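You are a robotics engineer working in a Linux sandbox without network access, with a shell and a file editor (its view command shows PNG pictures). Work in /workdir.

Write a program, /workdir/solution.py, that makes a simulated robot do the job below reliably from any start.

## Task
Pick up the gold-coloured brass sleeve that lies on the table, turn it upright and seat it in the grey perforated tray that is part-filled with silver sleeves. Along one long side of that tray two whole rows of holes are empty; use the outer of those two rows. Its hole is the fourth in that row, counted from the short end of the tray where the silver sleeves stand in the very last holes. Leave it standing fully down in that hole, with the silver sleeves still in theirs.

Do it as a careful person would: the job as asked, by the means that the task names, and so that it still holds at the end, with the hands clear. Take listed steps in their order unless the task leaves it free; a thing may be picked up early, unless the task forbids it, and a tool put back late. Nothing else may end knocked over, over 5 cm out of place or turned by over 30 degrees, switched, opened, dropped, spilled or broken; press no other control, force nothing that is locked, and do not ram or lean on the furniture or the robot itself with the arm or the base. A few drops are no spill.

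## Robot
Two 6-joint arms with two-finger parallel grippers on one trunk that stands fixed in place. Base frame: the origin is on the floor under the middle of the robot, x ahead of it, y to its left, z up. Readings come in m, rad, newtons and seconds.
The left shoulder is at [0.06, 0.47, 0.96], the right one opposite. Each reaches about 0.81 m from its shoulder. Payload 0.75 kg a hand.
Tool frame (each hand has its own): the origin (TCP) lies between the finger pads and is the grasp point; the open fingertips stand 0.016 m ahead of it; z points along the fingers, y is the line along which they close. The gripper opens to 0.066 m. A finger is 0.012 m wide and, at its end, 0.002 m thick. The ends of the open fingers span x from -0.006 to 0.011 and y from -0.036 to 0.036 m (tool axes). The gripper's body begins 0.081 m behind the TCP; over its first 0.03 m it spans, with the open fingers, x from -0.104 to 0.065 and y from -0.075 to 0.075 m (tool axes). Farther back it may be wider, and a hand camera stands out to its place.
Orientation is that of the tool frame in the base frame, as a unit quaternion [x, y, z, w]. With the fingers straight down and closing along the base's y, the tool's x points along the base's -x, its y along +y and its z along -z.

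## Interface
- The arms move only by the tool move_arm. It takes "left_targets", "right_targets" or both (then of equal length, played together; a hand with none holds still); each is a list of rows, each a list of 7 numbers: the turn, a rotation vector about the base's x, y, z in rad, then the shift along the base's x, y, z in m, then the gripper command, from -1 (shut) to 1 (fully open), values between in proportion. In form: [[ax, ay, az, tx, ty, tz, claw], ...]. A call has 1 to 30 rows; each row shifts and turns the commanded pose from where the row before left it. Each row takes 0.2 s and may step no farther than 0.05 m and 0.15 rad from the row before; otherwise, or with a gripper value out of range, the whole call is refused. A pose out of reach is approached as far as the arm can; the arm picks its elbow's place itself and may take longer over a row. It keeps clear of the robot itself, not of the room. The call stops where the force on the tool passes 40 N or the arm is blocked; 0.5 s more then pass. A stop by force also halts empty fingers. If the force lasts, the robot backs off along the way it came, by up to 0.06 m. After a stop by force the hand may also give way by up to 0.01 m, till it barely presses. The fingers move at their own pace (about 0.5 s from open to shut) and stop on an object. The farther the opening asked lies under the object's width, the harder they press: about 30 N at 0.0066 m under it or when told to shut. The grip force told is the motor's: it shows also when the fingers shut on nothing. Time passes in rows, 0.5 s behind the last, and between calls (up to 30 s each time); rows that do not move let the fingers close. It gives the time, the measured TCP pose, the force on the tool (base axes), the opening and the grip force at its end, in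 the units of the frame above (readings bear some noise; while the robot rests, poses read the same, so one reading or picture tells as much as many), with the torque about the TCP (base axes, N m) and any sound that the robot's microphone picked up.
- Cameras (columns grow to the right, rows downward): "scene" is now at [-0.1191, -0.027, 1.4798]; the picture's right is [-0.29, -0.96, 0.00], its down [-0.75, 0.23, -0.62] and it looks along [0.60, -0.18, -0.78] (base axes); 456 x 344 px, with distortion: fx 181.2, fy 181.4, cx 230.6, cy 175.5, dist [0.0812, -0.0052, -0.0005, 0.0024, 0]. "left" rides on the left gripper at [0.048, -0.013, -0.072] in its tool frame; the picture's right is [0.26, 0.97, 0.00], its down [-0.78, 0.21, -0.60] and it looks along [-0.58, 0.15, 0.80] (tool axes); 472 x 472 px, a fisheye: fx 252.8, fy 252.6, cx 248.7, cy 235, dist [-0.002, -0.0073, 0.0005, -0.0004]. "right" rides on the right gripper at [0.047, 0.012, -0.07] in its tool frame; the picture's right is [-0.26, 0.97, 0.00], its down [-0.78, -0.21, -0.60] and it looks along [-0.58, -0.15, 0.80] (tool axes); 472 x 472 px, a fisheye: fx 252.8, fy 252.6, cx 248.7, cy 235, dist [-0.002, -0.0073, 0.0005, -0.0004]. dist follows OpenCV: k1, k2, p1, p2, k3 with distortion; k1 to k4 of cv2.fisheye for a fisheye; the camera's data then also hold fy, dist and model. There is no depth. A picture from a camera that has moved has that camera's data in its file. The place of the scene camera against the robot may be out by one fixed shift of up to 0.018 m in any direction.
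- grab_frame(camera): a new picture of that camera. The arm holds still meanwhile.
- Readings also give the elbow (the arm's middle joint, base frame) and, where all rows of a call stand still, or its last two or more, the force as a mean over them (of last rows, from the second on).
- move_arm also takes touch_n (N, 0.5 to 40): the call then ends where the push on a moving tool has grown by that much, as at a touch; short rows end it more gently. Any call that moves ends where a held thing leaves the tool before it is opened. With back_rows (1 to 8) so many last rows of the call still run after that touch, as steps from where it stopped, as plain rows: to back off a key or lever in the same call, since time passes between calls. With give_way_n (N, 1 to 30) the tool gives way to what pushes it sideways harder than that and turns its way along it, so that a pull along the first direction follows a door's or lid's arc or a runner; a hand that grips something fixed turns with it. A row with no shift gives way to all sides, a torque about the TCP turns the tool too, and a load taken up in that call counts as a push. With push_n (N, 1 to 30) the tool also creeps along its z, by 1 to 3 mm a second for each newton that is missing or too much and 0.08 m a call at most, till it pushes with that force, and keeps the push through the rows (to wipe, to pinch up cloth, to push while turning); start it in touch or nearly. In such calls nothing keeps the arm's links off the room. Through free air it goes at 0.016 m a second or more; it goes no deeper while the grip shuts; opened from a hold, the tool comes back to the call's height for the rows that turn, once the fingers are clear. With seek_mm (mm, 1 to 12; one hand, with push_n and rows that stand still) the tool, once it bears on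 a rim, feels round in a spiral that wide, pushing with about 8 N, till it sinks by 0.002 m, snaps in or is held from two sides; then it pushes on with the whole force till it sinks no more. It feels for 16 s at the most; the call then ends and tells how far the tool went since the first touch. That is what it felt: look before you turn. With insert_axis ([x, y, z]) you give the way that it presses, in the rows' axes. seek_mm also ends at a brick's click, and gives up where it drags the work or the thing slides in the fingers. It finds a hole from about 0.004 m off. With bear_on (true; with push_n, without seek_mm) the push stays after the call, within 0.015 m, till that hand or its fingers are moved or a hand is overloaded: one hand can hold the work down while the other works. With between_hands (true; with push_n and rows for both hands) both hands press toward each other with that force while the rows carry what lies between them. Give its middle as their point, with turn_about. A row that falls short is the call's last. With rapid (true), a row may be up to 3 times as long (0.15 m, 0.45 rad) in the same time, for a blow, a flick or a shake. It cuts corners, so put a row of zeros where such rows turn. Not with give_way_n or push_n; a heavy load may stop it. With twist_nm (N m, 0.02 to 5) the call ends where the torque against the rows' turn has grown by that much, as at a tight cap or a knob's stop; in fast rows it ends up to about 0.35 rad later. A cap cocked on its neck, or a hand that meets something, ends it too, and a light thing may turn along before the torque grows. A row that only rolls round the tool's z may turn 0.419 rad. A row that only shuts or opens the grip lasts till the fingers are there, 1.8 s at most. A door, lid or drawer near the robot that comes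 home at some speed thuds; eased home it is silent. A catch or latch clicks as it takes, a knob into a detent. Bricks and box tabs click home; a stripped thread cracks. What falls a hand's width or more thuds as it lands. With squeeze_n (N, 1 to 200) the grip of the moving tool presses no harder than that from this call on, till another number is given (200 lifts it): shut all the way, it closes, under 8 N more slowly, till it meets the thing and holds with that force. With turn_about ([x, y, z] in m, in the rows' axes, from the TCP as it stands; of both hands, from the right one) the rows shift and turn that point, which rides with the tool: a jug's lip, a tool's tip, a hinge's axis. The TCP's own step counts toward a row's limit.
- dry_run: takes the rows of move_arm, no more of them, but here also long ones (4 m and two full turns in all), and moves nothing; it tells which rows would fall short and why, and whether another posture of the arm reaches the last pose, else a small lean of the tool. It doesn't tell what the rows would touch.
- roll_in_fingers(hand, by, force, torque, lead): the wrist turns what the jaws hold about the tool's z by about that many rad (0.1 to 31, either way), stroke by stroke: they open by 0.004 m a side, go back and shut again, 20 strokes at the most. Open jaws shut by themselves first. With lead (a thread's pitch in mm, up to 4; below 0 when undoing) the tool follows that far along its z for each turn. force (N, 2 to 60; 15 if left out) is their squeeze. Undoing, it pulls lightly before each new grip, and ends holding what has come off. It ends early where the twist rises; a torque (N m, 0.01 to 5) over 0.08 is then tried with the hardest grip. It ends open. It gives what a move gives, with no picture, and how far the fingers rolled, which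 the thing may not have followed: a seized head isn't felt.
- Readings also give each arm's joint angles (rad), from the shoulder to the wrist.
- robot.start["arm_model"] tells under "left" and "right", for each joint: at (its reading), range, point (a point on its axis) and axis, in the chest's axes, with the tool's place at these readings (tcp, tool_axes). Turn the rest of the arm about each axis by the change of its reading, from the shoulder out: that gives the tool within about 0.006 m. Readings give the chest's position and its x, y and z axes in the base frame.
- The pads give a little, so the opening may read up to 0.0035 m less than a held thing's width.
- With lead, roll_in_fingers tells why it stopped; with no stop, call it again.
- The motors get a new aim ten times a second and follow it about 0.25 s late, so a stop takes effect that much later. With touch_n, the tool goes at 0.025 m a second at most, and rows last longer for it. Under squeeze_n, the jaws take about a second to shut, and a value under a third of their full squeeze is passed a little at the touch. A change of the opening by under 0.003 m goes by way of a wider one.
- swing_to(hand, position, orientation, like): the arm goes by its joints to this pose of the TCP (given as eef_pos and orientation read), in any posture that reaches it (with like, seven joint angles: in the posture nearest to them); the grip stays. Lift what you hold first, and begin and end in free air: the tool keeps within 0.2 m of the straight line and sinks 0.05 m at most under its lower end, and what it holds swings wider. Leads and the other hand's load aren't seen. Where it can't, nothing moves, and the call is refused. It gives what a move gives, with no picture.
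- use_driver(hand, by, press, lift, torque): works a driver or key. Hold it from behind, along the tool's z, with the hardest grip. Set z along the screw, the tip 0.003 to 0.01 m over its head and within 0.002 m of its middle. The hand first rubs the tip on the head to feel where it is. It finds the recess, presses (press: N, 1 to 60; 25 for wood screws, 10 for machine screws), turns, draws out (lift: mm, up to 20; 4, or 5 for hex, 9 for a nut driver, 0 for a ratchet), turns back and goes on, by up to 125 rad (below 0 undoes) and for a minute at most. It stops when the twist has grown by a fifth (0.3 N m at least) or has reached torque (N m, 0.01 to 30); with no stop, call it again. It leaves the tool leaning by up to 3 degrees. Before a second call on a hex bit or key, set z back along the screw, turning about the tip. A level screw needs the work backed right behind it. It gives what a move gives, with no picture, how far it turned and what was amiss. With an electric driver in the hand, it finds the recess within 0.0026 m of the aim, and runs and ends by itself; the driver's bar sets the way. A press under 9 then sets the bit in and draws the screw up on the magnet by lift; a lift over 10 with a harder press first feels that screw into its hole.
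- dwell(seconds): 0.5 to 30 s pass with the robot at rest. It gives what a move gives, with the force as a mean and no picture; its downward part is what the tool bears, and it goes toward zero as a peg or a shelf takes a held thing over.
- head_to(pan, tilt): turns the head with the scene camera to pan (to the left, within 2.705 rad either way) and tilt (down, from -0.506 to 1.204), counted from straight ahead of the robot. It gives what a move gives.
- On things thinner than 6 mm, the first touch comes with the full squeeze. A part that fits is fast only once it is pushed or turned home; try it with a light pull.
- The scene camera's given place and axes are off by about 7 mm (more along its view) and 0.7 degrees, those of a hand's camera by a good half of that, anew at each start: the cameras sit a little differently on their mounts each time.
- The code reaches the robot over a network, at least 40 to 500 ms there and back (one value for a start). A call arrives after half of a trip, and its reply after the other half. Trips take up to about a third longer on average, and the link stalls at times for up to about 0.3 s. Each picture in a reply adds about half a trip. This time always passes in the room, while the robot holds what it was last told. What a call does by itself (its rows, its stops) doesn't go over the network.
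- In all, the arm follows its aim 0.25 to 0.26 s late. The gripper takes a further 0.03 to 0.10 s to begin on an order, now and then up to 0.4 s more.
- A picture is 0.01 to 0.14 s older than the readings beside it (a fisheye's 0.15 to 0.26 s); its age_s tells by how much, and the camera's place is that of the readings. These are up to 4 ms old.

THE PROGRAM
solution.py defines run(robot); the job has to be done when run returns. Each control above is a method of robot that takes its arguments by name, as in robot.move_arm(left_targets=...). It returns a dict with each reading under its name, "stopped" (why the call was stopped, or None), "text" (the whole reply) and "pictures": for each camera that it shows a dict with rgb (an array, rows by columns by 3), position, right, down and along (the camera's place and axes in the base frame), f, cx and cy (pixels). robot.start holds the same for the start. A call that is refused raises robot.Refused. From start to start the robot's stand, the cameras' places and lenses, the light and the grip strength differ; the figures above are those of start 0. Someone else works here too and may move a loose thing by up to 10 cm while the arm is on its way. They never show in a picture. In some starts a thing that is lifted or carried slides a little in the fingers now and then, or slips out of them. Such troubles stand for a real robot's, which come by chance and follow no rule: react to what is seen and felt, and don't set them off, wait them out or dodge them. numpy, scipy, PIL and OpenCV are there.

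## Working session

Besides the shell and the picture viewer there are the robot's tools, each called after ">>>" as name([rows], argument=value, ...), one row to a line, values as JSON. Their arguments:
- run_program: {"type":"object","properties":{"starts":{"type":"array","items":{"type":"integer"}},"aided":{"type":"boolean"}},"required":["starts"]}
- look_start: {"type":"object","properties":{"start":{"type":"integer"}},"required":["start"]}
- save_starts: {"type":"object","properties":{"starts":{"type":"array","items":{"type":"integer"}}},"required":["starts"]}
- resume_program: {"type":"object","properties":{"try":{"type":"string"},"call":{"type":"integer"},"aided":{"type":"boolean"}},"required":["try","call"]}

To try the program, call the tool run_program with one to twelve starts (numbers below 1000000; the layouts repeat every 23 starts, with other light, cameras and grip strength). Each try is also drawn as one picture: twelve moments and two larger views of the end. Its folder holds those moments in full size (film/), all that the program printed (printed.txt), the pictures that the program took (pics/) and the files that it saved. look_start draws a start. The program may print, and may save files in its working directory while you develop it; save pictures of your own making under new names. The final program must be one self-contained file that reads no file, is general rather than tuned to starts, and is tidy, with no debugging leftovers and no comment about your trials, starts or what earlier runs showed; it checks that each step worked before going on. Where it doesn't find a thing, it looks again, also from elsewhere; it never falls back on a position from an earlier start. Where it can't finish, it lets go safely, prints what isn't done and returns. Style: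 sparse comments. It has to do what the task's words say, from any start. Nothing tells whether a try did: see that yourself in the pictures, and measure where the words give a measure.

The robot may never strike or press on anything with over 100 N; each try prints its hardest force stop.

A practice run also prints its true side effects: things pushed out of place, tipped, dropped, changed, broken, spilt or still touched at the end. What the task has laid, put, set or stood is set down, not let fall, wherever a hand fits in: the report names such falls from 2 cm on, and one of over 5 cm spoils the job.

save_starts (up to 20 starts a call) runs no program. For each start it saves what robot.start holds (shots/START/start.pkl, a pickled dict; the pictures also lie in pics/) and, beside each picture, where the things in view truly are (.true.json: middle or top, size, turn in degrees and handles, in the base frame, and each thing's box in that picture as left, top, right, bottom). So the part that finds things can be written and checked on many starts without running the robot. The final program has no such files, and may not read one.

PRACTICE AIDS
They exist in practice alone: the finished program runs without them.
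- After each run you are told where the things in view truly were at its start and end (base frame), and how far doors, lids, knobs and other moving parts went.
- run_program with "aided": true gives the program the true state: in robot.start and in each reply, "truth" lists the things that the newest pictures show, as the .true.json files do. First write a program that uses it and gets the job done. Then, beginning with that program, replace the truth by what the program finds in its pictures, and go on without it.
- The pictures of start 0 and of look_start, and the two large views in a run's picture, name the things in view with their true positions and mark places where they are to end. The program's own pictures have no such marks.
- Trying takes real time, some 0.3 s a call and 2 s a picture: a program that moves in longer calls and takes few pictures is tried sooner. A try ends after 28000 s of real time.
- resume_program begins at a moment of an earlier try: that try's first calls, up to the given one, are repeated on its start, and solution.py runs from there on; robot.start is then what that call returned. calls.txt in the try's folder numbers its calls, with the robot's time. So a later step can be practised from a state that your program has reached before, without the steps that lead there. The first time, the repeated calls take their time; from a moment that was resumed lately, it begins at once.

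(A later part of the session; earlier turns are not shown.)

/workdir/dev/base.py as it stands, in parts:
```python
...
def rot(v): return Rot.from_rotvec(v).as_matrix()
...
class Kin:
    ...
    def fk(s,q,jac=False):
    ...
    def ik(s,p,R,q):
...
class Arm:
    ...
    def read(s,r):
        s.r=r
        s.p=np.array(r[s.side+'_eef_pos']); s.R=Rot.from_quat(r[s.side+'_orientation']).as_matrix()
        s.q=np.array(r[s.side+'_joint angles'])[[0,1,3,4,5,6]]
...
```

View /workdir/viz/a.png

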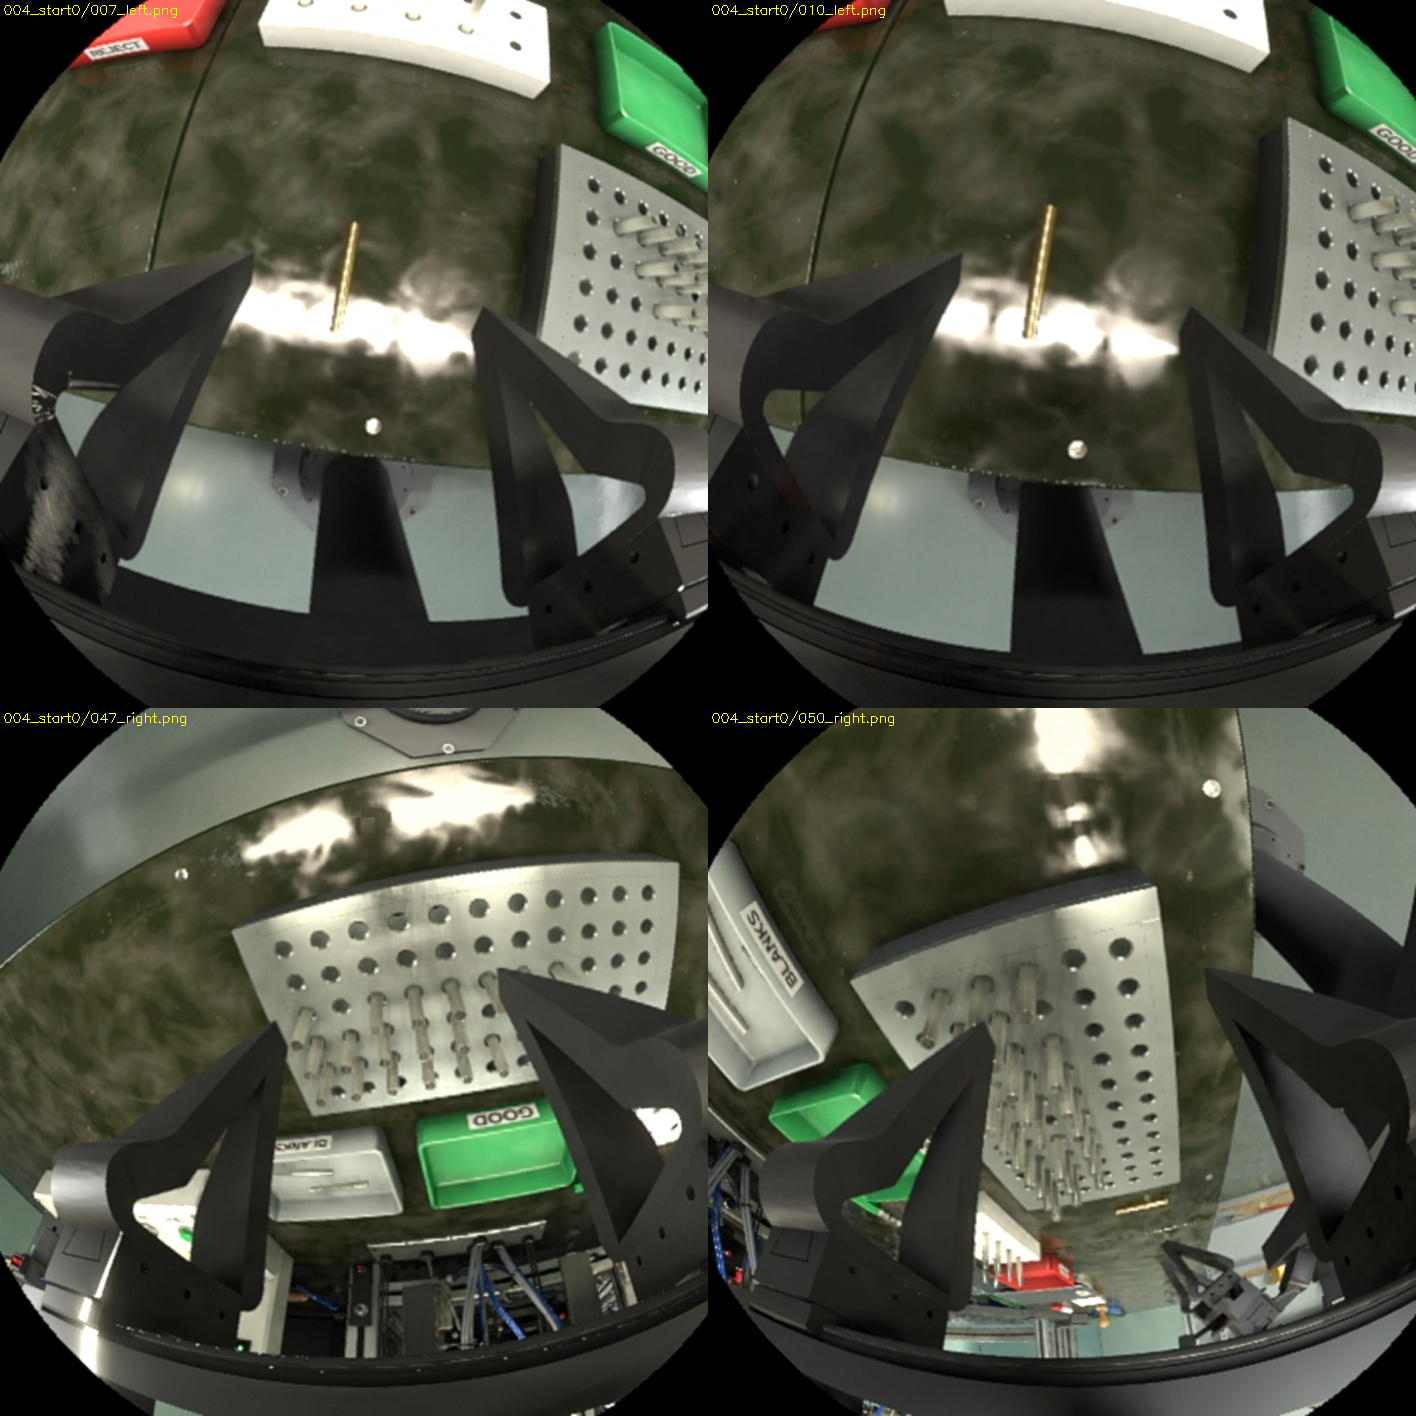

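```bash
cd /workdir; cat > /tmp/t.py <<'E'
import sys; sys.path.insert(0,'dev')
from base import *
np.set_printoptions(precision=1,suppress=True,linewidth=200,floatmode='fixed')
log=pickle.load(open('runs/004_start0/log.pkl','rb'))
st=log[0][2]
K=Kin(st,'left')
cp=np.array(st['left_eef_pos']);cR=Rot.from_quat(st['left_orientation']).as_matrix()
for n,k,r in log[1:]:
    if 'left_targets' not in k: continue
    for row in k['left_targets']:
        cp=cp+row[3:6]; cR=rot(row[:3])@cR
    q=np.array(r['left_joint angles'])[[0,1,3,4,5,6]]
    p=np.array(r['left_eef_pos']);R=Rot.from_quat(r['left_orientation']).as_matrix()
    qm,_=K.ik(p,R,q); qc,_=K.ik(cp,cR,q)
    J=K.fk(qm,True)[2]
    tau=J.T@np.r_[r['left_force'],r['left_torque']]
    print('qc',(qc*1e3),'q-qc',(qm-qc)*1e3,'tau',tau)
E
python3 /tmp/t.py
python3 -c "
import cv2,numpy as np
a=cv2.imread('runs/004_start0/pics/050_right.png')[110:330,100:330]
b=cv2.imread('runs/004_start0/pics/047_right.png')[90:310,150:380]
cv2.imwrite('viz/a.png',cv2.resize(np.hstack([a,b]),None,fx=3.5,fy=3.5,interpolation=cv2.INTER_CUBIC))"
```

```text
qc [ 941.1  466.5 1097.0    1.2 1591.3  938.4] q-qc [ 0.1  0.9 -1.5  1.6  1.7  0.1] tau [0.3 1.0 1.5 0.1 0.6 0.0]
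qc [ 941.1  466.5 1097.0    1.2 1591.3  938.4] q-qc [-0.4 -0.4  0.4  2.8 -0.4 -0.4] tau [0.3 0.6 1.0 0.0 0.5 0.0]
qc [ 803.2  588.9 1037.7   -0.5 1515.6 -697.6] q-qc [ -4.6   1.4 -12.1  21.1  31.7  -4.0] tau [0.7 2.5 6.9 0.3 5.1 0.0]
qc [  963.0   416.7  1556.1  -540.6   925.0 -1901.9] q-qc [ -3.8  45.8 -40.9  29.2  57.9 -25.9] tau [ 1.3  0.5 -5.3 -0.4 -3.7  0.1]
qc [  963.0   416.7  1556.1  -540.6   925.0 -1901.9] q-qc [ -3.4  44.4 -38.0  26.6  55.6 -25.4] tau [ 1.5  0.5 -5.2 -0.4 -3.6  0.1]
qc [  963.0   509.2  1624.4  -616.8   790.2 -1785.7] q-qc [ -2.9  -2.7 -32.8  37.0  51.5 -45.7] tau [ 0.1 -3.2 -2.9 -0.5 -0.5  0.1]
qc [  959.4   512.4  1618.7  -614.8   790.4 -1791.3] q-qc [  0.3  -2.1 -25.8  35.1  49.3 -39.0] tau [-0.5 -0.6  1.8  0.2  1.5  0.0]
qc [  955.8   515.6  1613.0  -612.8   790.8 -1796.8] q-qc [  1.4  -0.5 -21.9  32.5  51.3 -35.5] tau [-0.4  0.4  4.1  0.6  2.6 -0.0]
qc [  952.2   518.9  1607.1  -610.8   791.1 -1802.4] q-qc [  2.0  -5.2 -14.4  31.5  47.0 -34.6] tau [-0.9  0.4  4.4  0.5  2.9 -0.0]
qc [  948.6   522.1  1601.3  -608.8   791.5 -1808.0] q-qc [  1.0  -7.2  -9.5  31.8  46.6 -35.0] tau [-1.1  0.2  5.2  0.6  3.5  0.0]
qc [  945.1   525.4  1595.4  -606.7   791.9 -1813.6] q-qc [  0.6  -4.3 -13.0  31.9  47.0 -35.6] tau [-0.8  1.0  5.4  0.7  3.3 -0.0]
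qc [  948.6   522.1  1601.3  -608.8   791.5 -1808.0] q-qc [ -3.2  -0.6 -20.0  34.3  47.9 -41.9] tau [-0.6 -0.6  1.1 -0.0  1.1 -0.0]
qc [  952.2   518.9  1607.1  -610.8   791.1 -1802.4] q-qc [ -5.0   3.3 -27.3  36.4  50.4 -44.4] tau [-0.2 -1.1 -1.2 -0.3 -0.2  0.0]
qc [  955.8   515.6  1613.0  -612.8   790.8 -1796.8] q-qc [ -3.6   7.1 -27.9  34.9  48.2 -40.9] tau [ 0.1 -2.0 -3.3 -0.6 -1.3  0.0]
qc [  959.4   512.4  1618.7  -614.8   790.4 -1791.3] q-qc [ -5.5   9.5 -28.6  36.4  48.1 -43.4] tau [ 1.0 -2.2 -3.7 -0.4 -1.5  0.0]
qc [  963.0   509.2  1624.4  -616.8   790.2 -1785.7] q-qc [ -4.3  13.9 -29.7  36.1  50.1 -41.9] tau [ 0.5 -1.7 -3.9 -0.6 -1.7  0.0]
qc [  960.5   504.6  1632.6  -618.5   786.0 -1785.3] q-qc [ -2.2  17.3 -29.1  36.7  49.7 -41.4] tau [ 0.8 -1.1 -3.9 -0.5 -1.9  0.0]
qc [  957.9   500.1  1640.6  -620.2   781.9 -1784.8] q-qc [  0.4  22.1 -30.0  36.1  50.9 -42.1] tau [ 1.5 -0.9 -4.3 -0.3 -2.4  0.1]
qc [  955.3   495.5  1648.7  -621.8   777.8 -1784.4] q-qc [  0.9  26.1 -28.6  37.4  50.8 -43.4] tau [ 1.5 -0.5 -4.6 -0.4 -2.7  0.1]
qc [  952.7   491.0  1656.7  -623.5   773.7 -1784.1] q-qc [  1.8  30.7 -24.8  35.8  46.7 -38.8] tau [ 2.2  0.1 -4.8 -0.3 -3.1  0.0]
qc [  950.1   486.5  1664.6  -625.2   769.6 -1783.7] q-qc [  2.3  34.5 -26.6  36.1  49.0 -40.8] tau [ 1.6  0.5 -5.2 -0.5 -3.3  0.0]
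qc [  952.7   491.0  1656.7  -623.5   773.7 -1784.1] q-qc [ -1.0  29.5 -17.2  34.0  44.3 -38.4] tau [ 1.1  2.2 -1.1  0.1 -1.5 -0.0]
qc [  955.3   495.5  1648.7  -621.8   777.8 -1784.4] q-qc [ -3.6  25.3 -12.1  33.7  42.4 -40.1] tau [-0.8  3.1  3.1  0.4  0.8 -0.0]
qc [  957.9   500.1  1640.6  -620.2   781.9 -1784.8] q-qc [ -4.2  20.1 -11.2  31.8  39.4 -37.5] tau [-1.3  3.2  3.8  0.4  1.2 -0.1]
qc [  960.5   504.6  1632.6  -618.5   786.0 -1785.3] q-qc [ -4.7  14.9  -9.7  29.2  39.4 -36.9] tau [-1.0  2.4  4.3  0.5  1.7 -0.0]
qc [  963.0   509.2  1624.4  -616.8   790.2 -1785.7] q-qc [ -3.9  10.7  -8.6  28.7  40.1 -36.6] tau [-1.2  2.0  4.2  0.4  1.9 -0.1]
qc [  963.0   505.7  1622.8  -613.9   794.4 -1789.9] q-qc [ -3.8  12.5 -13.0  32.6  41.9 -35.8] tau [-0.9  2.3  4.3  0.6  1.8 -0.0]
qc [  963.0   502.2  1621.1  -611.0   798.6 -1794.0] q-qc [ -3.6  16.1 -12.5  32.2  40.6 -36.0] tau [-0.7  2.9  4.1  0.6  1.4 -0.0]
qc [  963.0   498.7  1619.4  -608.1   802.8 -1798.2] q-qc [ -3.3  19.9 -12.1  29.1  39.2 -32.4] tau [-0.1  3.0  3.4  0.7  0.9  0.0]
qc [  963.0   495.3  1617.7  -605.3   807.1 -1802.3] q-qc [ -2.5  24.3 -12.7  28.0  40.7 -30.3] tau [-0.4  3.5  3.5  0.6  0.8 -0.0]
qc [  963.0   491.9  1615.8  -602.5   811.4 -1806.3] q-qc [ -3.7  27.2 -13.5  32.0  40.5 -37.4] tau [-0.4  3.4  3.7  0.6  0.9 -0.0]
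qc [  963.0   495.3  1617.7  -605.3   807.1 -1802.3] q-qc [ -3.6  23.9 -17.5  32.5  46.4 -38.8] tau [-0.3  2.1  1.4  0.2  0.3  0.0]
qc [  963.0   498.7  1619.4  -608.1   802.8 -1798.2] q-qc [ -3.6  20.0 -19.5  36.3  49.9 -41.4] tau [-0.1  2.3  2.7  0.6  1.2  0.1]
qc [  963.0   502.2  1621.1  -611.0   798.6 -1794.0] q-qc [ -2.6  16.9 -22.1  35.0  52.2 -41.5] tau [-1.0  1.9  2.8  0.4  1.5  0.0]
qc [  963.0   505.7  1622.8  -613.9   794.4 -1789.9] q-qc [ -3.4  12.9 -23.5  36.9  51.9 -44.8] tau [-0.7 -0.0  0.1 -0.1  0.4  0.1]
qc [  963.0   509.2  1624.4  -616.8   790.2 -1785.7] q-qc [ -2.4   9.3 -24.2  35.6  49.7 -41.4] tau [-0.2 -0.5 -0.4 -0.0  0.2  0.1]
```

View /workdir/viz/a.png

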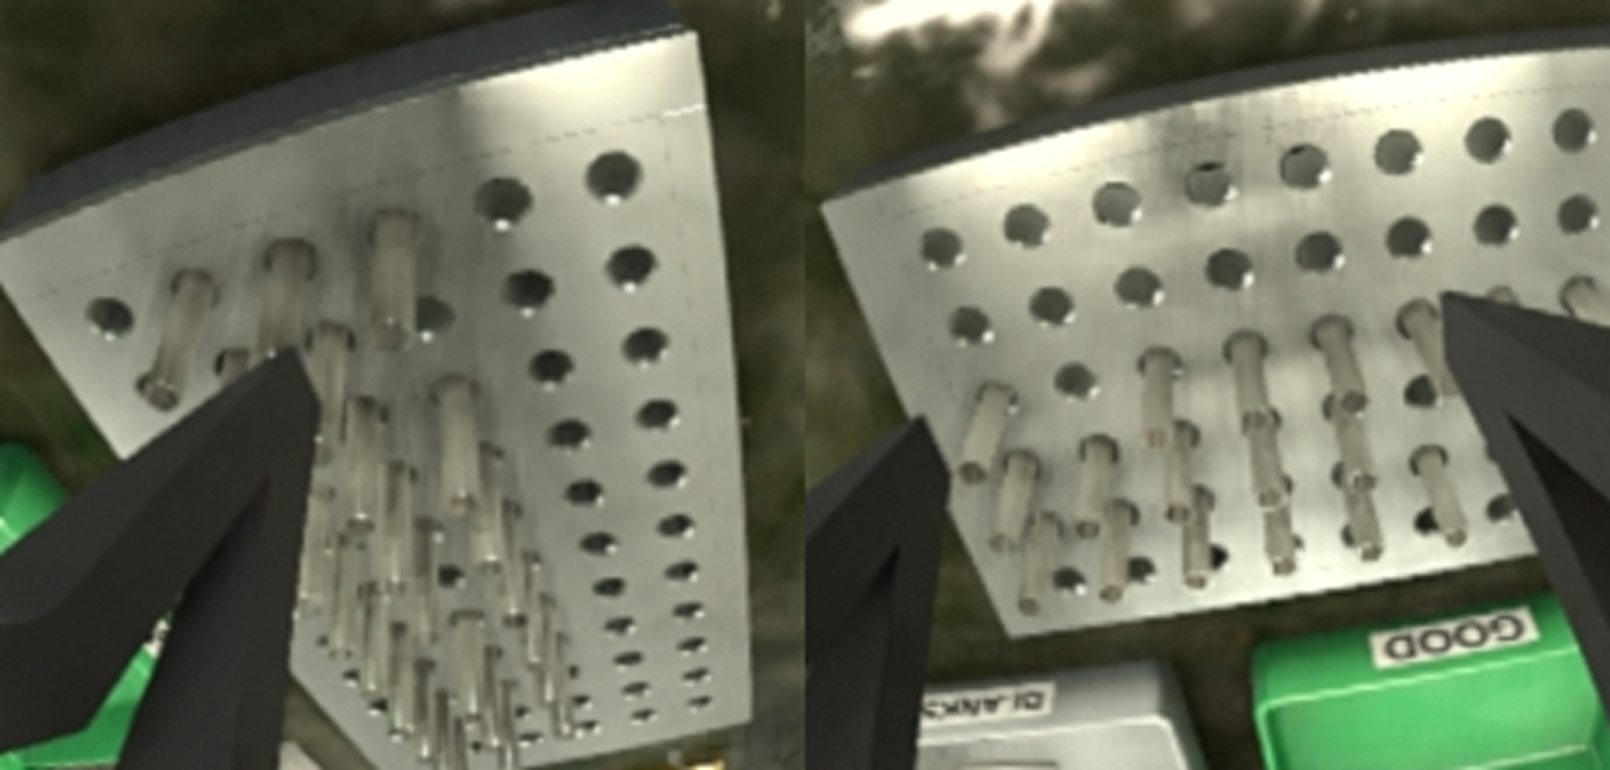

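```bash
cd /workdir; cat > dev/p0_head.py <<'E'
"""Stand the brass sleeve in the fourth hole of the tray's outer empty row."""
import cv2
import numpy as np
from scipy import ndimage
from scipy.optimize import least_squares
from scipy.spatial import cKDTree
from scipy.spatial.transform import Rotation

SLEEVE_LENGTH, SLEEVE_RADIUS = 0.065, 0.004
COLUMNS, ROWS, PITCH = 11, 6, 0.0221
RIM_RADIUS, HOLE_DEPTH = 0.0056, 0.031
TRAY_SIZE = np.array([0.274, 0.150, 0.033])
GOAL_NUMBER = 4
UP = np.array([0.0, 0.0, 1.0])

# Tray frame: origin in the middle of the top face, x along the rows, z up.
CELLS = np.array([(i, j) for j in range(ROWS) for i in range(COLUMNS)])
HOLES = np.column_stack([(CELLS - [(COLUMNS - 1) / 2, (ROWS - 1) / 2]) * PITCH, np.zeros(len(CELLS))])


# ---------------------------------------------------------------- geometry

def unit(v):
    v = np.asarray(v, float)
    return v / np.linalg.norm(v, axis=-1, keepdims=True)


def rot(v):
    return Rotation.from_rotvec(v).as_matrix()


def rotvec(R):
    return Rotation.from_matrix(R).as_rotvec()


def level(heading):
    return np.array([np.cos(heading), np.sin(heading), 0.0])


def heading_of(v):
    return np.arctan2(v[1], v[0])


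class Pose:
    def __init__(self, R=np.eye(3), p=np.zeros(3)):
        self.R, self.p = np.array(R, float), np.array(p, float)

    def __matmul__(self, other):
        return Pose(self.R @ other.R, self(other.p))

    def __call__(self, points):
        return np.asarray(points) @ self.R.T + self.p

    def inv(self):
        return Pose(self.R.T, -self.p @ self.R)

    def shifted(self, shift):
        return Pose(self.R, self.p + shift)

    def nudged(self, x):
        return Pose(rot(x[3:6]) @ self.R, self.p + x[:3])


class View:
    """A picture with its lens; pose is the camera's place as the robot reads it."""

    def __init__(self, picture):
        self.rgb = np.asarray(picture["rgb"], np.float32)
        self.grey = np.log(self.rgb.mean(2) + 10)
        axes = np.column_stack([picture["right"], picture["down"], picture["along"]])
        self.pose = Pose(Rotation.from_matrix(axes).as_matrix(), picture["position"])
        self.f = np.array([picture["f"], picture.get("fy", picture["f"])])
        self.c = np.array([picture["cx"], picture["cy"]])
        self.fisheye = picture.get("model") == "fisheye"
        self.k = np.zeros(5)
        self.k[:len(picture.get("dist", []))] = picture.get("dist", [])

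    def _bend(self, a):
        k, s = self.k, a * a
        return a * (1 + s * (k[0] + s * (k[1] + s * (k[2] + s * k[3]))))

    def _distort(self, xy):
        k1, k2, p1, p2, k3 = self.k
        x, y = xy[..., 0], xy[..., 1]
        s = np.minimum(x * x + y * y, 5.0)
        g = 1 + s * (k1 + s * (k2 + s * k3))
        return np.stack([x * g + 2 * p1 * x * y + p2 * (s + 2 * x * x),
                         y * g + 2 * p2 * x * y + p1 * (s + 2 * y * y)], -1)

    def project(self, points, pose):
        c = (points - pose.p) @ pose.R
        if not self.fisheye:
            return self._distort(c[..., :2] / np.maximum(c[..., 2:], 1e-6)) * self.f + self.c
        r = np.hypot(c[..., 0], c[..., 1]) + 1e-12
        angle = np.minimum(np.arctan2(r, c[..., 2]), 1.6)
        return c[..., :2] * (self._bend(angle) / r)[..., None] * self.f + self.c

    def rays(self, pixels, pose):
        seen = (np.asarray(pixels, float) - self.c) / self.f
        if self.fisheye:
            r = np.linalg.norm(seen, axis=-1, keepdims=True) + 1e-12
            angle = r
            for _ in range(6):
                angle = angle + r - self._bend(angle)
            return np.concatenate([seen / r * np.sin(angle), np.cos(angle)], -1) @ pose.R.T
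        xy = seen
        for _ in range(20):
            xy = xy + 0.7 * (seen - self._distort(xy))
        return unit(np.concatenate([xy, np.ones_like(xy[..., :1])], -1)) @ pose.R.T

    def on_plane(self, pixels, pose, z):
        d = self.rays(pixels, pose)
        return pose.p + d * (z - pose.p[2]) / np.minimum(d[..., 2:], -1e-3)

    def inside(self, pixels):
        size = np.array(self.grey.shape[::-1])
        ok = ((pixels > 2) & (pixels < size - 3)).all(-1)
        return ok & (np.linalg.norm((pixels - self.c) / self.f, axis=-1) < 1.02) if self.fisheye else ok

    def sample(self, image, pixels):
        """Bilinear values at the pixels, NaN outside the picture."""
        at = [pixels[..., 1], pixels[..., 0]]
        planes = [image] if image.ndim == 2 else np.moveaxis(image, 2, 0)
        values = np.stack([ndimage.map_coordinates(p, at, order=1, mode="nearest") for p in planes], -1)
        values[~self.inside(pixels)] = np.nan
        return values[..., 0] if image.ndim == 2 else values


def plane_grid(centre, half, step):
    ticks = np.arange(-half, half, step)
    x, y = np.meshgrid(ticks, ticks)
    return np.stack([x, y, np.zeros_like(x)], -1) + centre


def circle(count):
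    a = np.arange(count) * 2 * np.pi / count
    return np.column_stack([np.cos(a), np.sin(a), np.zeros(count)])

E
cat > dev/p1_tray.py <<'E'

# ---------------------------------------------------------------- the tray

def hole_contrast(view, pose, centres):
    """How much darker each place is than nearly all of the ring round it."""
    core = np.vstack([circle(8) * 0.6, circle(4) * 0.3]) * RIM_RADIUS
    ring = circle(16) * 1.4 * RIM_RADIUS
    inner = view.sample(view.grey, view.project(centres[:, None] + core, pose))
    outer = view.sample(view.grey, view.project(centres[:, None] + ring, pose))
    return np.percentile(outer, 15, axis=1) - np.percentile(inner, 70, axis=1)


def dark_spots(view, pose, centre, half):
    """Hole-sized dark spots on the level plane through centre."""
    grid = plane_grid(centre, half, 0.001)
    flat = np.nan_to_num(view.sample(view.grey, view.project(grid, pose)), nan=3.0)
    response = cv2.GaussianBlur(flat, (0, 0), 5.0) - cv2.GaussianBlur(flat, (0, 0), 3.0)
    spots = grid[(response == ndimage.maximum_filter(response, 9)) & (response > 0.02)]
    return spots[hole_contrast(view, pose, spots) > 0.08] if len(spots) else spots


def grow_lattice(xy):
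    """The largest square lattice of about the tray's pitch: spot numbers and their cells."""
    tree = cKDTree(xy)
    best, taken = {}, set()
    for seed in np.argsort(tree.query(xy, 6)[0].sum(1)):
        if seed in taken:
            continue
        near = [n for n in tree.query(xy[seed], 5)[1][1:] if 0.7 < np.linalg.norm(xy[n] - xy[seed]) / PITCH < 1.3]
        pairs = [(a, b) for a in near for b in near
                 if np.linalg.det(unit([xy[a] - xy[seed], xy[b] - xy[seed]])) > 0.95]
        if not pairs:
            continue
        cells = {(0, 0): seed, (1, 0): pairs[0][0], (0, 1): pairs[0][1]}
        for _ in range(14):
            ij, at = np.array(list(cells), float), xy[list(cells.values())]
            steps = [(1, 0), (-1, 0), (0, 1), (0, -1)]
            steps += [(2 * a, 2 * b) for a, b in steps] if len(cells) >= 10 else []
            border = {(i + a, j + b) for i, j in cells for a, b in steps} - set(cells)
            count = len(cells)
            for cell in sorted(border):
                w = 1 / (1 + ((ij - cell) ** 2).sum(1, keepdims=True))
                guess = np.linalg.lstsq(np.c_[ij - cell, np.ones(len(ij))] * w, at * w, rcond=None)[0][2]
                miss, n = tree.query(guess)
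                if miss < 0.17 * PITCH and n not in cells.values():
                    cells[cell] = n
            if len(cells) == count:
                break
        if len(cells) >= 8:
            taken |= set(cells.values())
        if len(cells) > len(best):
            best = cells
    return list(best.values()), np.array(list(best), float)


def outline(margin):
    """Points along the top face's four sides, margin outside them."""
    t = np.linspace(-0.9, 0.9, 30)
    a, b = TRAY_SIZE[:2] / 2
    sides = [np.c_[t * a, 0 * t + s * (b + margin), 0 * t] for s in (-1, 1)]
    sides += [np.c_[0 * t + s * (a + margin), t * b, 0 * t] for s in (-1, 1)]
    return np.array(sides)


def tray_evidence(view, pose):
    """Bright-to-dark steps along the outline, for the long sides and for the short ends."""
    inner, outer = (view.sample(view.grey, view.project(outline(m), pose)) for m in (-0.004, 0.005))
    step = np.nan_to_num(np.clip(inner - outer, -0.5, 0.5)) * 2
    return step.mean(1)


def fit_rims(view, pose):
    """Refine the camera's pose in the tray frame on the rims of the open holes."""
    spokes, radii = circle(24), np.linspace(0.55, 1.5, 20) * RIM_RADIUS
    for _ in range(3):
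        holes = HOLES[hole_contrast(view, pose, HOLES) > 0.1]
        if len(holes) < 6:
            return None, 0
        lines = holes[:, None, None] + spokes[None, :, None] * radii[:, None]
        values = view.sample(view.grey, view.project(lines, pose))
        plate = np.median(values[..., -4:], axis=-1, keepdims=True)
        glint = (values - plate).max(-1) > 0.12
        values = np.exp(values - plate)
        slope = ndimage.gaussian_filter1d(np.nan_to_num(values, nan=1.0), 1.2, axis=-1, order=1)
        peak = slope.max(-1, keepdims=True)
        weight = np.maximum(slope - 0.6 * peak, 0) + 1e-9
        radius = (weight * radii).sum(-1) / weight.sum(-1)
        good = (peak[..., 0] > 0.012) & ~glint & np.isfinite(values).all(-1)
        centres = np.broadcast_to(holes[:, None], good.shape + (3,))[good]
        points = (holes[:, None] + spokes * radius[..., None])[good]
        outward = np.broadcast_to(spokes, good.shape + (3,))[good]
        pixels = view.project(points, pose)
        tangent = unit(view.project(points + 1e-4 * np.cross(UP, outward), pose) - pixels)
        normal = tangent[:, ::-1] * [1, -1]
        normal *= np.sign(((pixels - view.project(centres, pose)) * normal).sum(1, keepdims=True))

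        def misses(x):
            model = view.project(centres + outward * (RIM_RADIUS + x[6]), pose.nudged(x))
            return np.r_[((model - pixels) * normal).sum(1) + x[7], x[6] / 0.001, x[7]]

        fit = least_squares(misses, np.zeros(8), loss="cauchy", f_scale=0.4, x_scale="jac", max_nfev=12)
        pose = pose.nudged(fit.x)
    view.rim = (fit.x[6:], np.median(np.abs(fit.fun)))
    return pose, len(holes)


def lattice_pose(view, guess, centre, half):
    """The camera's pose in a frame laid on the lattice of holes, and the lattice's points."""
    spots = dark_spots(view, guess, centre, half)
    if len(spots) < 8:
        return None, []
    numbers, cells = grow_lattice(spots[:, :2])
    if len(numbers) < 8:
        return None, []
    points = np.c_[cells * PITCH, np.zeros(len(cells))]
    spots = spots[numbers]
    pixels = view.project(spots, guess)
    a, b = [(p - p.mean(0))[:, :2] @ [1, 1j] for p in (spots, points)]
    ratio = np.vdot(a, b) / np.vdot(a, a)
    turn = rot(UP * np.angle(ratio))
    pose = Pose(turn @ guess.R, points.mean(0) + abs(ratio) * turn @ (guess.p - spots.mean(0)))
    fit = least_squares(lambda x: np.r_[(view.project(points, pose.nudged(x)) - pixels).ravel(), x[3:5] / 0.1],
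                        np.zeros(6), loss="soft_l1", x_scale="jac")
    return pose.nudged(fit.x), points


def find_tray(view, guess, centres, half):
    """The camera's pose in the tray frame (up to a half turn), or None.

    guess is the camera's rough pose in an upright frame, centres the places to search round.
    """
    pose, points = max((lattice_pose(view, guess, c, half) for c in centres), key=lambda found: len(found[1]))
    if pose is None:
        return None
    options = []
    for turn in (np.eye(3), rot(UP * np.pi / 2)):
        turned = points @ turn.T
        for hole in HOLES:
            frame = Pose(turn, hole - turned[0])
            stray = (np.abs(frame(points)[:, :2]) > HOLES.max(0)[:2] + 0.001).any(1).sum()
            if stray <= 2:
                sides = tray_evidence(view, frame @ pose)
                options.append((sides.sum() - 0.1 * stray, min(sides[:2].max(), sides[2:].max()), frame @ pose))
    options.sort(key=lambda option: -option[0])
    view.options = [o[:2] for o in options[:3]]
    if not options or options[0][1] < 0.25 or (len(options) > 1 and options[0][0] - options[1][0] < 0.2):
        return None
    pose, view.count = fit_rims(view, options[0][2])
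    return pose

E
cat > tools/lib.py <<'E'
import glob,json,pickle,sys,time
src=''.join(open(f).read() for f in sorted(glob.glob('/workdir/dev/p[0-9]_*.py')))
exec(compile(src,'sol','exec'))
np.set_printoptions(precision=4,suppress=True,linewidth=200)
def load(png):
    d=json.load(open(png[:-4]+'.json')); d['rgb']=cv2.imread(png)[:,:,::-1].copy(); return d
def canvas(v,s=2): return cv2.resize(v.rgb[:,:,::-1].astype(np.uint8),None,fx=s,fy=s,interpolation=cv2.INTER_CUBIC)
def dots(im,px,s=2,col=(0,0,255),r=0):
    for p in np.reshape(px,(-1,2)):
        if np.isfinite(p).all(): cv2.circle(im,tuple(np.round((p+0.5)*s-0.5).astype(int).tolist()),r,col,-1)
def draw_tray(im,v,pose,s=2):
    dots(im,v.project(HOLES[:,None]+circle(12)*RIM_RADIUS,pose),s); dots(im,v.project(outline(0),pose),s,(255,0,255),1)
def tile(ims,cols,out='/workdir/viz/a.png'):
    H=max(i.shape[0] for i in ims);W=max(i.shape[1] for i in ims);rows=(len(ims)+cols-1)//cols
    o=np.zeros((rows*H,cols*W,3),np.uint8)
    for k,i in enumerate(ims): o[k//cols*H:k//cols*H+i.shape[0],k%cols*W:k%cols*W+i.shape[1]]=i
    cv2.imwrite(out,o)
E
cat > /tmp/t.py <<'E'
exec(open('tools/lib.py').read())
for s in range(14):
    T={t['name']:t for t in json.load(open(f'shots/{s}/pics/000_right.true.json'))['things']+json.load(open(f'shots/{s}/pics/000_scene.true.json'))['things']}
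    h=np.array(T['front row tray hole']['top']); c=h+[0.055,0.044,0.031]
    for cam in ('right','left'):
        v=View(load(f'shots/{s}/pics/000_{cam}.png'))
        t=time.time()
        d=v.pose.R[:,2]
        cs=[np.array([*(v.pose.p[:2]+0.5*h*unit(d[:2])),v.pose.p[2]-h]) for h in (0.15,0.2,0.26,0.34)]
        p=find_tray(v,v.pose,cs,0.35)
        if p is None: print(s,cam,None,np.round(getattr(v,'options',0),2).tolist()); continue
        tr=v.pose@p.inv()
        if tr.R[1,0]<0: tr=tr@Pose(rot(UP*np.pi))
        print(s,cam,v.count,np.round((tr.p-c)*1e3,1),np.round(np.degrees(rotvec(tr.R@rot(UP*np.pi/2).T)),1),np.round(v.options,2).tolist(),v.rim,round(time.time()-t,1))
E
python3 /tmp/t.py
```

```text
0 right 48 [ -1.8  12.9 -13.1] [ 2.4  1.6 -0.8] [[3.42, 1.0]] (array([-0.0009,  0.0146]), np.float64(0.13508974628797338)) 0.6
0 left 23 [ -2.6   8.5 -13.1] [-0.4  3.7  1.8] [[2.07, 0.62], [1.11, 0.17], [1.07, 0.26]] (array([-0.001 , -0.0841]), np.float64(0.08356651636933546)) 0.5
1 right 47 [  1.3 -14.2  -8.3] [-1.1  3.  -4.8] [[3.07, 0.79]] (array([ 0.0018, -1.8424]), np.float64(0.23547542370785368)) 0.6
1 left 39 [20.3 -3.7  3.7] [-1.6 -0.   3.6] [[2.62, 0.8]] (array([-0.0008, -0.1445]), np.float64(0.12760963636555656)) 0.7
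2 right 40 [2.5 6.5 1.1] [ 3.1  2.7 -5.9] [[3.25, 0.91]] (array([ 0.0012, -1.7044]), np.float64(0.22192717526085615)) 0.6
2 left 28 [ 11.5 -10.3  -1. ] [ 0.1 -2.5 -0.2] [[1.73, 0.63], [0.93, 0.0], [0.67, 0.23]] (array([-0.0004, -0.3332]), np.float64(0.1514982075679639)) 0.6
3 right 38 [ 3.5 23.9 -1.6] [ 5.   0.8 -0.7] [[3.32, 1.0]] (array([ 0.0013, -1.2779]), np.float64(0.1548675436908622)) 0.7
3 left 25 [20.   8.7 -4.6] [ 0.7 -1.   2.9] [[2.17, 0.61], [1.01, 0.09], [0.8, -0.07]] (array([-0.0013,  0.1057]), np.float64(0.10160183214278486)) 0.7
4 right 53 [  8.5  -9.3 -12.8] [-2.5 -0.3  4.3] [[3.36, 0.95]] (array([ 0.    , -0.1996]), np.float64(0.21665440026701782)) 0.7
4 left 22 [  1.3   5.  -13.1] [ 0.8  0.8 -0.4] [[2.03, 0.83], [1.04, 0.27], [1.0, 0.0]] (array([-0.0004, -0.4021]), np.float64(0.09244425147236968)) 0.7
5 right 54 [-13.2   2.2  -1.2] [0.1 2.7 2.1] [[3.46, 1.0]] (array([ 0.0012, -1.0098]), np.float64(0.1826670045029577)) 0.7
5 left 31 [ 9.2  0.5 -7.5] [-2.2  3.3  4.2] [[1.36, 0.5], [0.96, 0.36], [0.81, 0.16]] (array([-0.001 , -0.0003]), np.float64(0.12132050703550028)) 0.6
6 right 47 [ 5.2 -5.   7.4] [-0.8 -0.6 -2.3] [[3.36, 1.0]] (array([ 0.0005, -0.6233]), np.float64(0.20282190958851837)) 0.7
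6 left None 0
7 right 58 [-10.4   6.7   4.6] [0.6 2.6 0.5] [[3.62, 0.92]] (array([ 0.0001, -0.1538]), np.float64(0.19166784241678542)) 0.7
7 left 34 [ 0.8  6.3 -5.9] [ 1.6 -1.5 -0.8] [[2.37, 0.67]] (array([ 0.0003, -0.7053]), np.float64(0.17496945890359838)) 0.8
8 right 44 [-0.7  8.4  3.6] [0.6 1.2 3.2] [[3.32, 1.0]] (array([ 0.0014, -1.5301]), np.float64(0.2103764427248771)) 0.8
8 left 21 [10.1  1.5  1.4] [-1.9  3.6  5. ] [[1.44, 0.41], [1.07, 0.31], [0.62, 0.24]] (array([-0.0013,  0.1406]), np.float64(0.10071900562156474)) 0.6
9 right 49 [-12.4   4.2  -6.2] [ 3.8  4.7 -4.5] [[3.3, 1.0]] (array([ 0.0007, -0.8367]), np.float64(0.20147347596184895)) 0.7
9 left 23 [-1.6 -6.7  5.8] [-2.2  1.7 -0.3] [[1.32, 0.33], [0.84, 0.13], [0.7, 0.16]] (array([-0.0013,  0.1218]), np.float64(0.10003030268577148)) 0.7
10 right 54 [ 11.8 -11.1   0.6] [-2.3  0.1  1.5] [[3.53, 1.0]] (array([ 0.0006, -0.7306]), np.float64(0.1945356844252002)) 0.7
10 left None [[1.58, 0.39], [1.52, 0.28], [1.44, 0.62]]
11 right 52 [-11.1   7.4 -10. ] [0.2 2.6 1.7] [[3.37, 1.0], [1.55, -0.06]] (array([ 0.0002, -0.4359]), np.float64(0.1885214841388561)) 0.8
11 left 28 [-3.7  4.9 -3.8] [0.4 0.8 0.6] [[1.67, 0.33], [1.08, 0.29], [0.81, 0.2]] (array([-0.0007, -0.082 ]), np.float64(0.12445030325981023)) 0.8
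12 right 46 [-11.5  -9.3  -8.3] [ 1.1  4.3 -3.4] [[3.42, 1.0]] (array([-0.0002, -0.3365]), np.float64(0.16778438962292652)) 0.8
12 left None [[1.23, 0.3], [1.06, 0.14], [0.79, 0.09]]
13 right 47 [-13.1  14.3  -3.3] [2.1 1.8 0.7] [[3.31, 1.0]] (array([-0.0004, -0.2028]), np.float64(0.16569653405954796)) 0.9
13 left 45 [-2.4  4.3 -9.9] [ 0.4  0.7 -1.6] [[2.77, 0.86]] (array([-0.0003, -0.426 ]), np.float64(0.18033089839023697)) 0.9
```

```bash
cd /workdir; cat > /tmp/t.py <<'E'
exec(open('tools/lib.py').read())
ims=[];ims2=[]
for s in range(40):
    T={t['name']:t for t in json.load(open(f'shots/{s}/pics/000_left.true.json'))['things']}
    if 'brass sleeve' not in T or 'box' not in T['brass sleeve']: print(s,'none'); continue
    b=T['brass sleeve']['box']; cx,cy=(b[0]+b[2])//2+50,(b[1]+b[3])//2+50
    im=np.pad(cv2.imread(f'shots/{s}/pics/000_left.png'),((50,50),(50,50),(0,0)))[cy-42:cy+42,cx-20:cx+20]
    f=im.astype(np.float32)
    y=(f[...,2]-f[...,0])
    ims.append(cv2.resize(np.vstack([im,np.repeat(np.clip(y*2+40,0,255).astype(np.uint8)[...,None],3,2)]),None,fx=2,fy=2,interpolation=cv2.INTER_NEAREST))
tile(ims,20)
E
python3 /tmp/t.py
```

```text
(no output)
```

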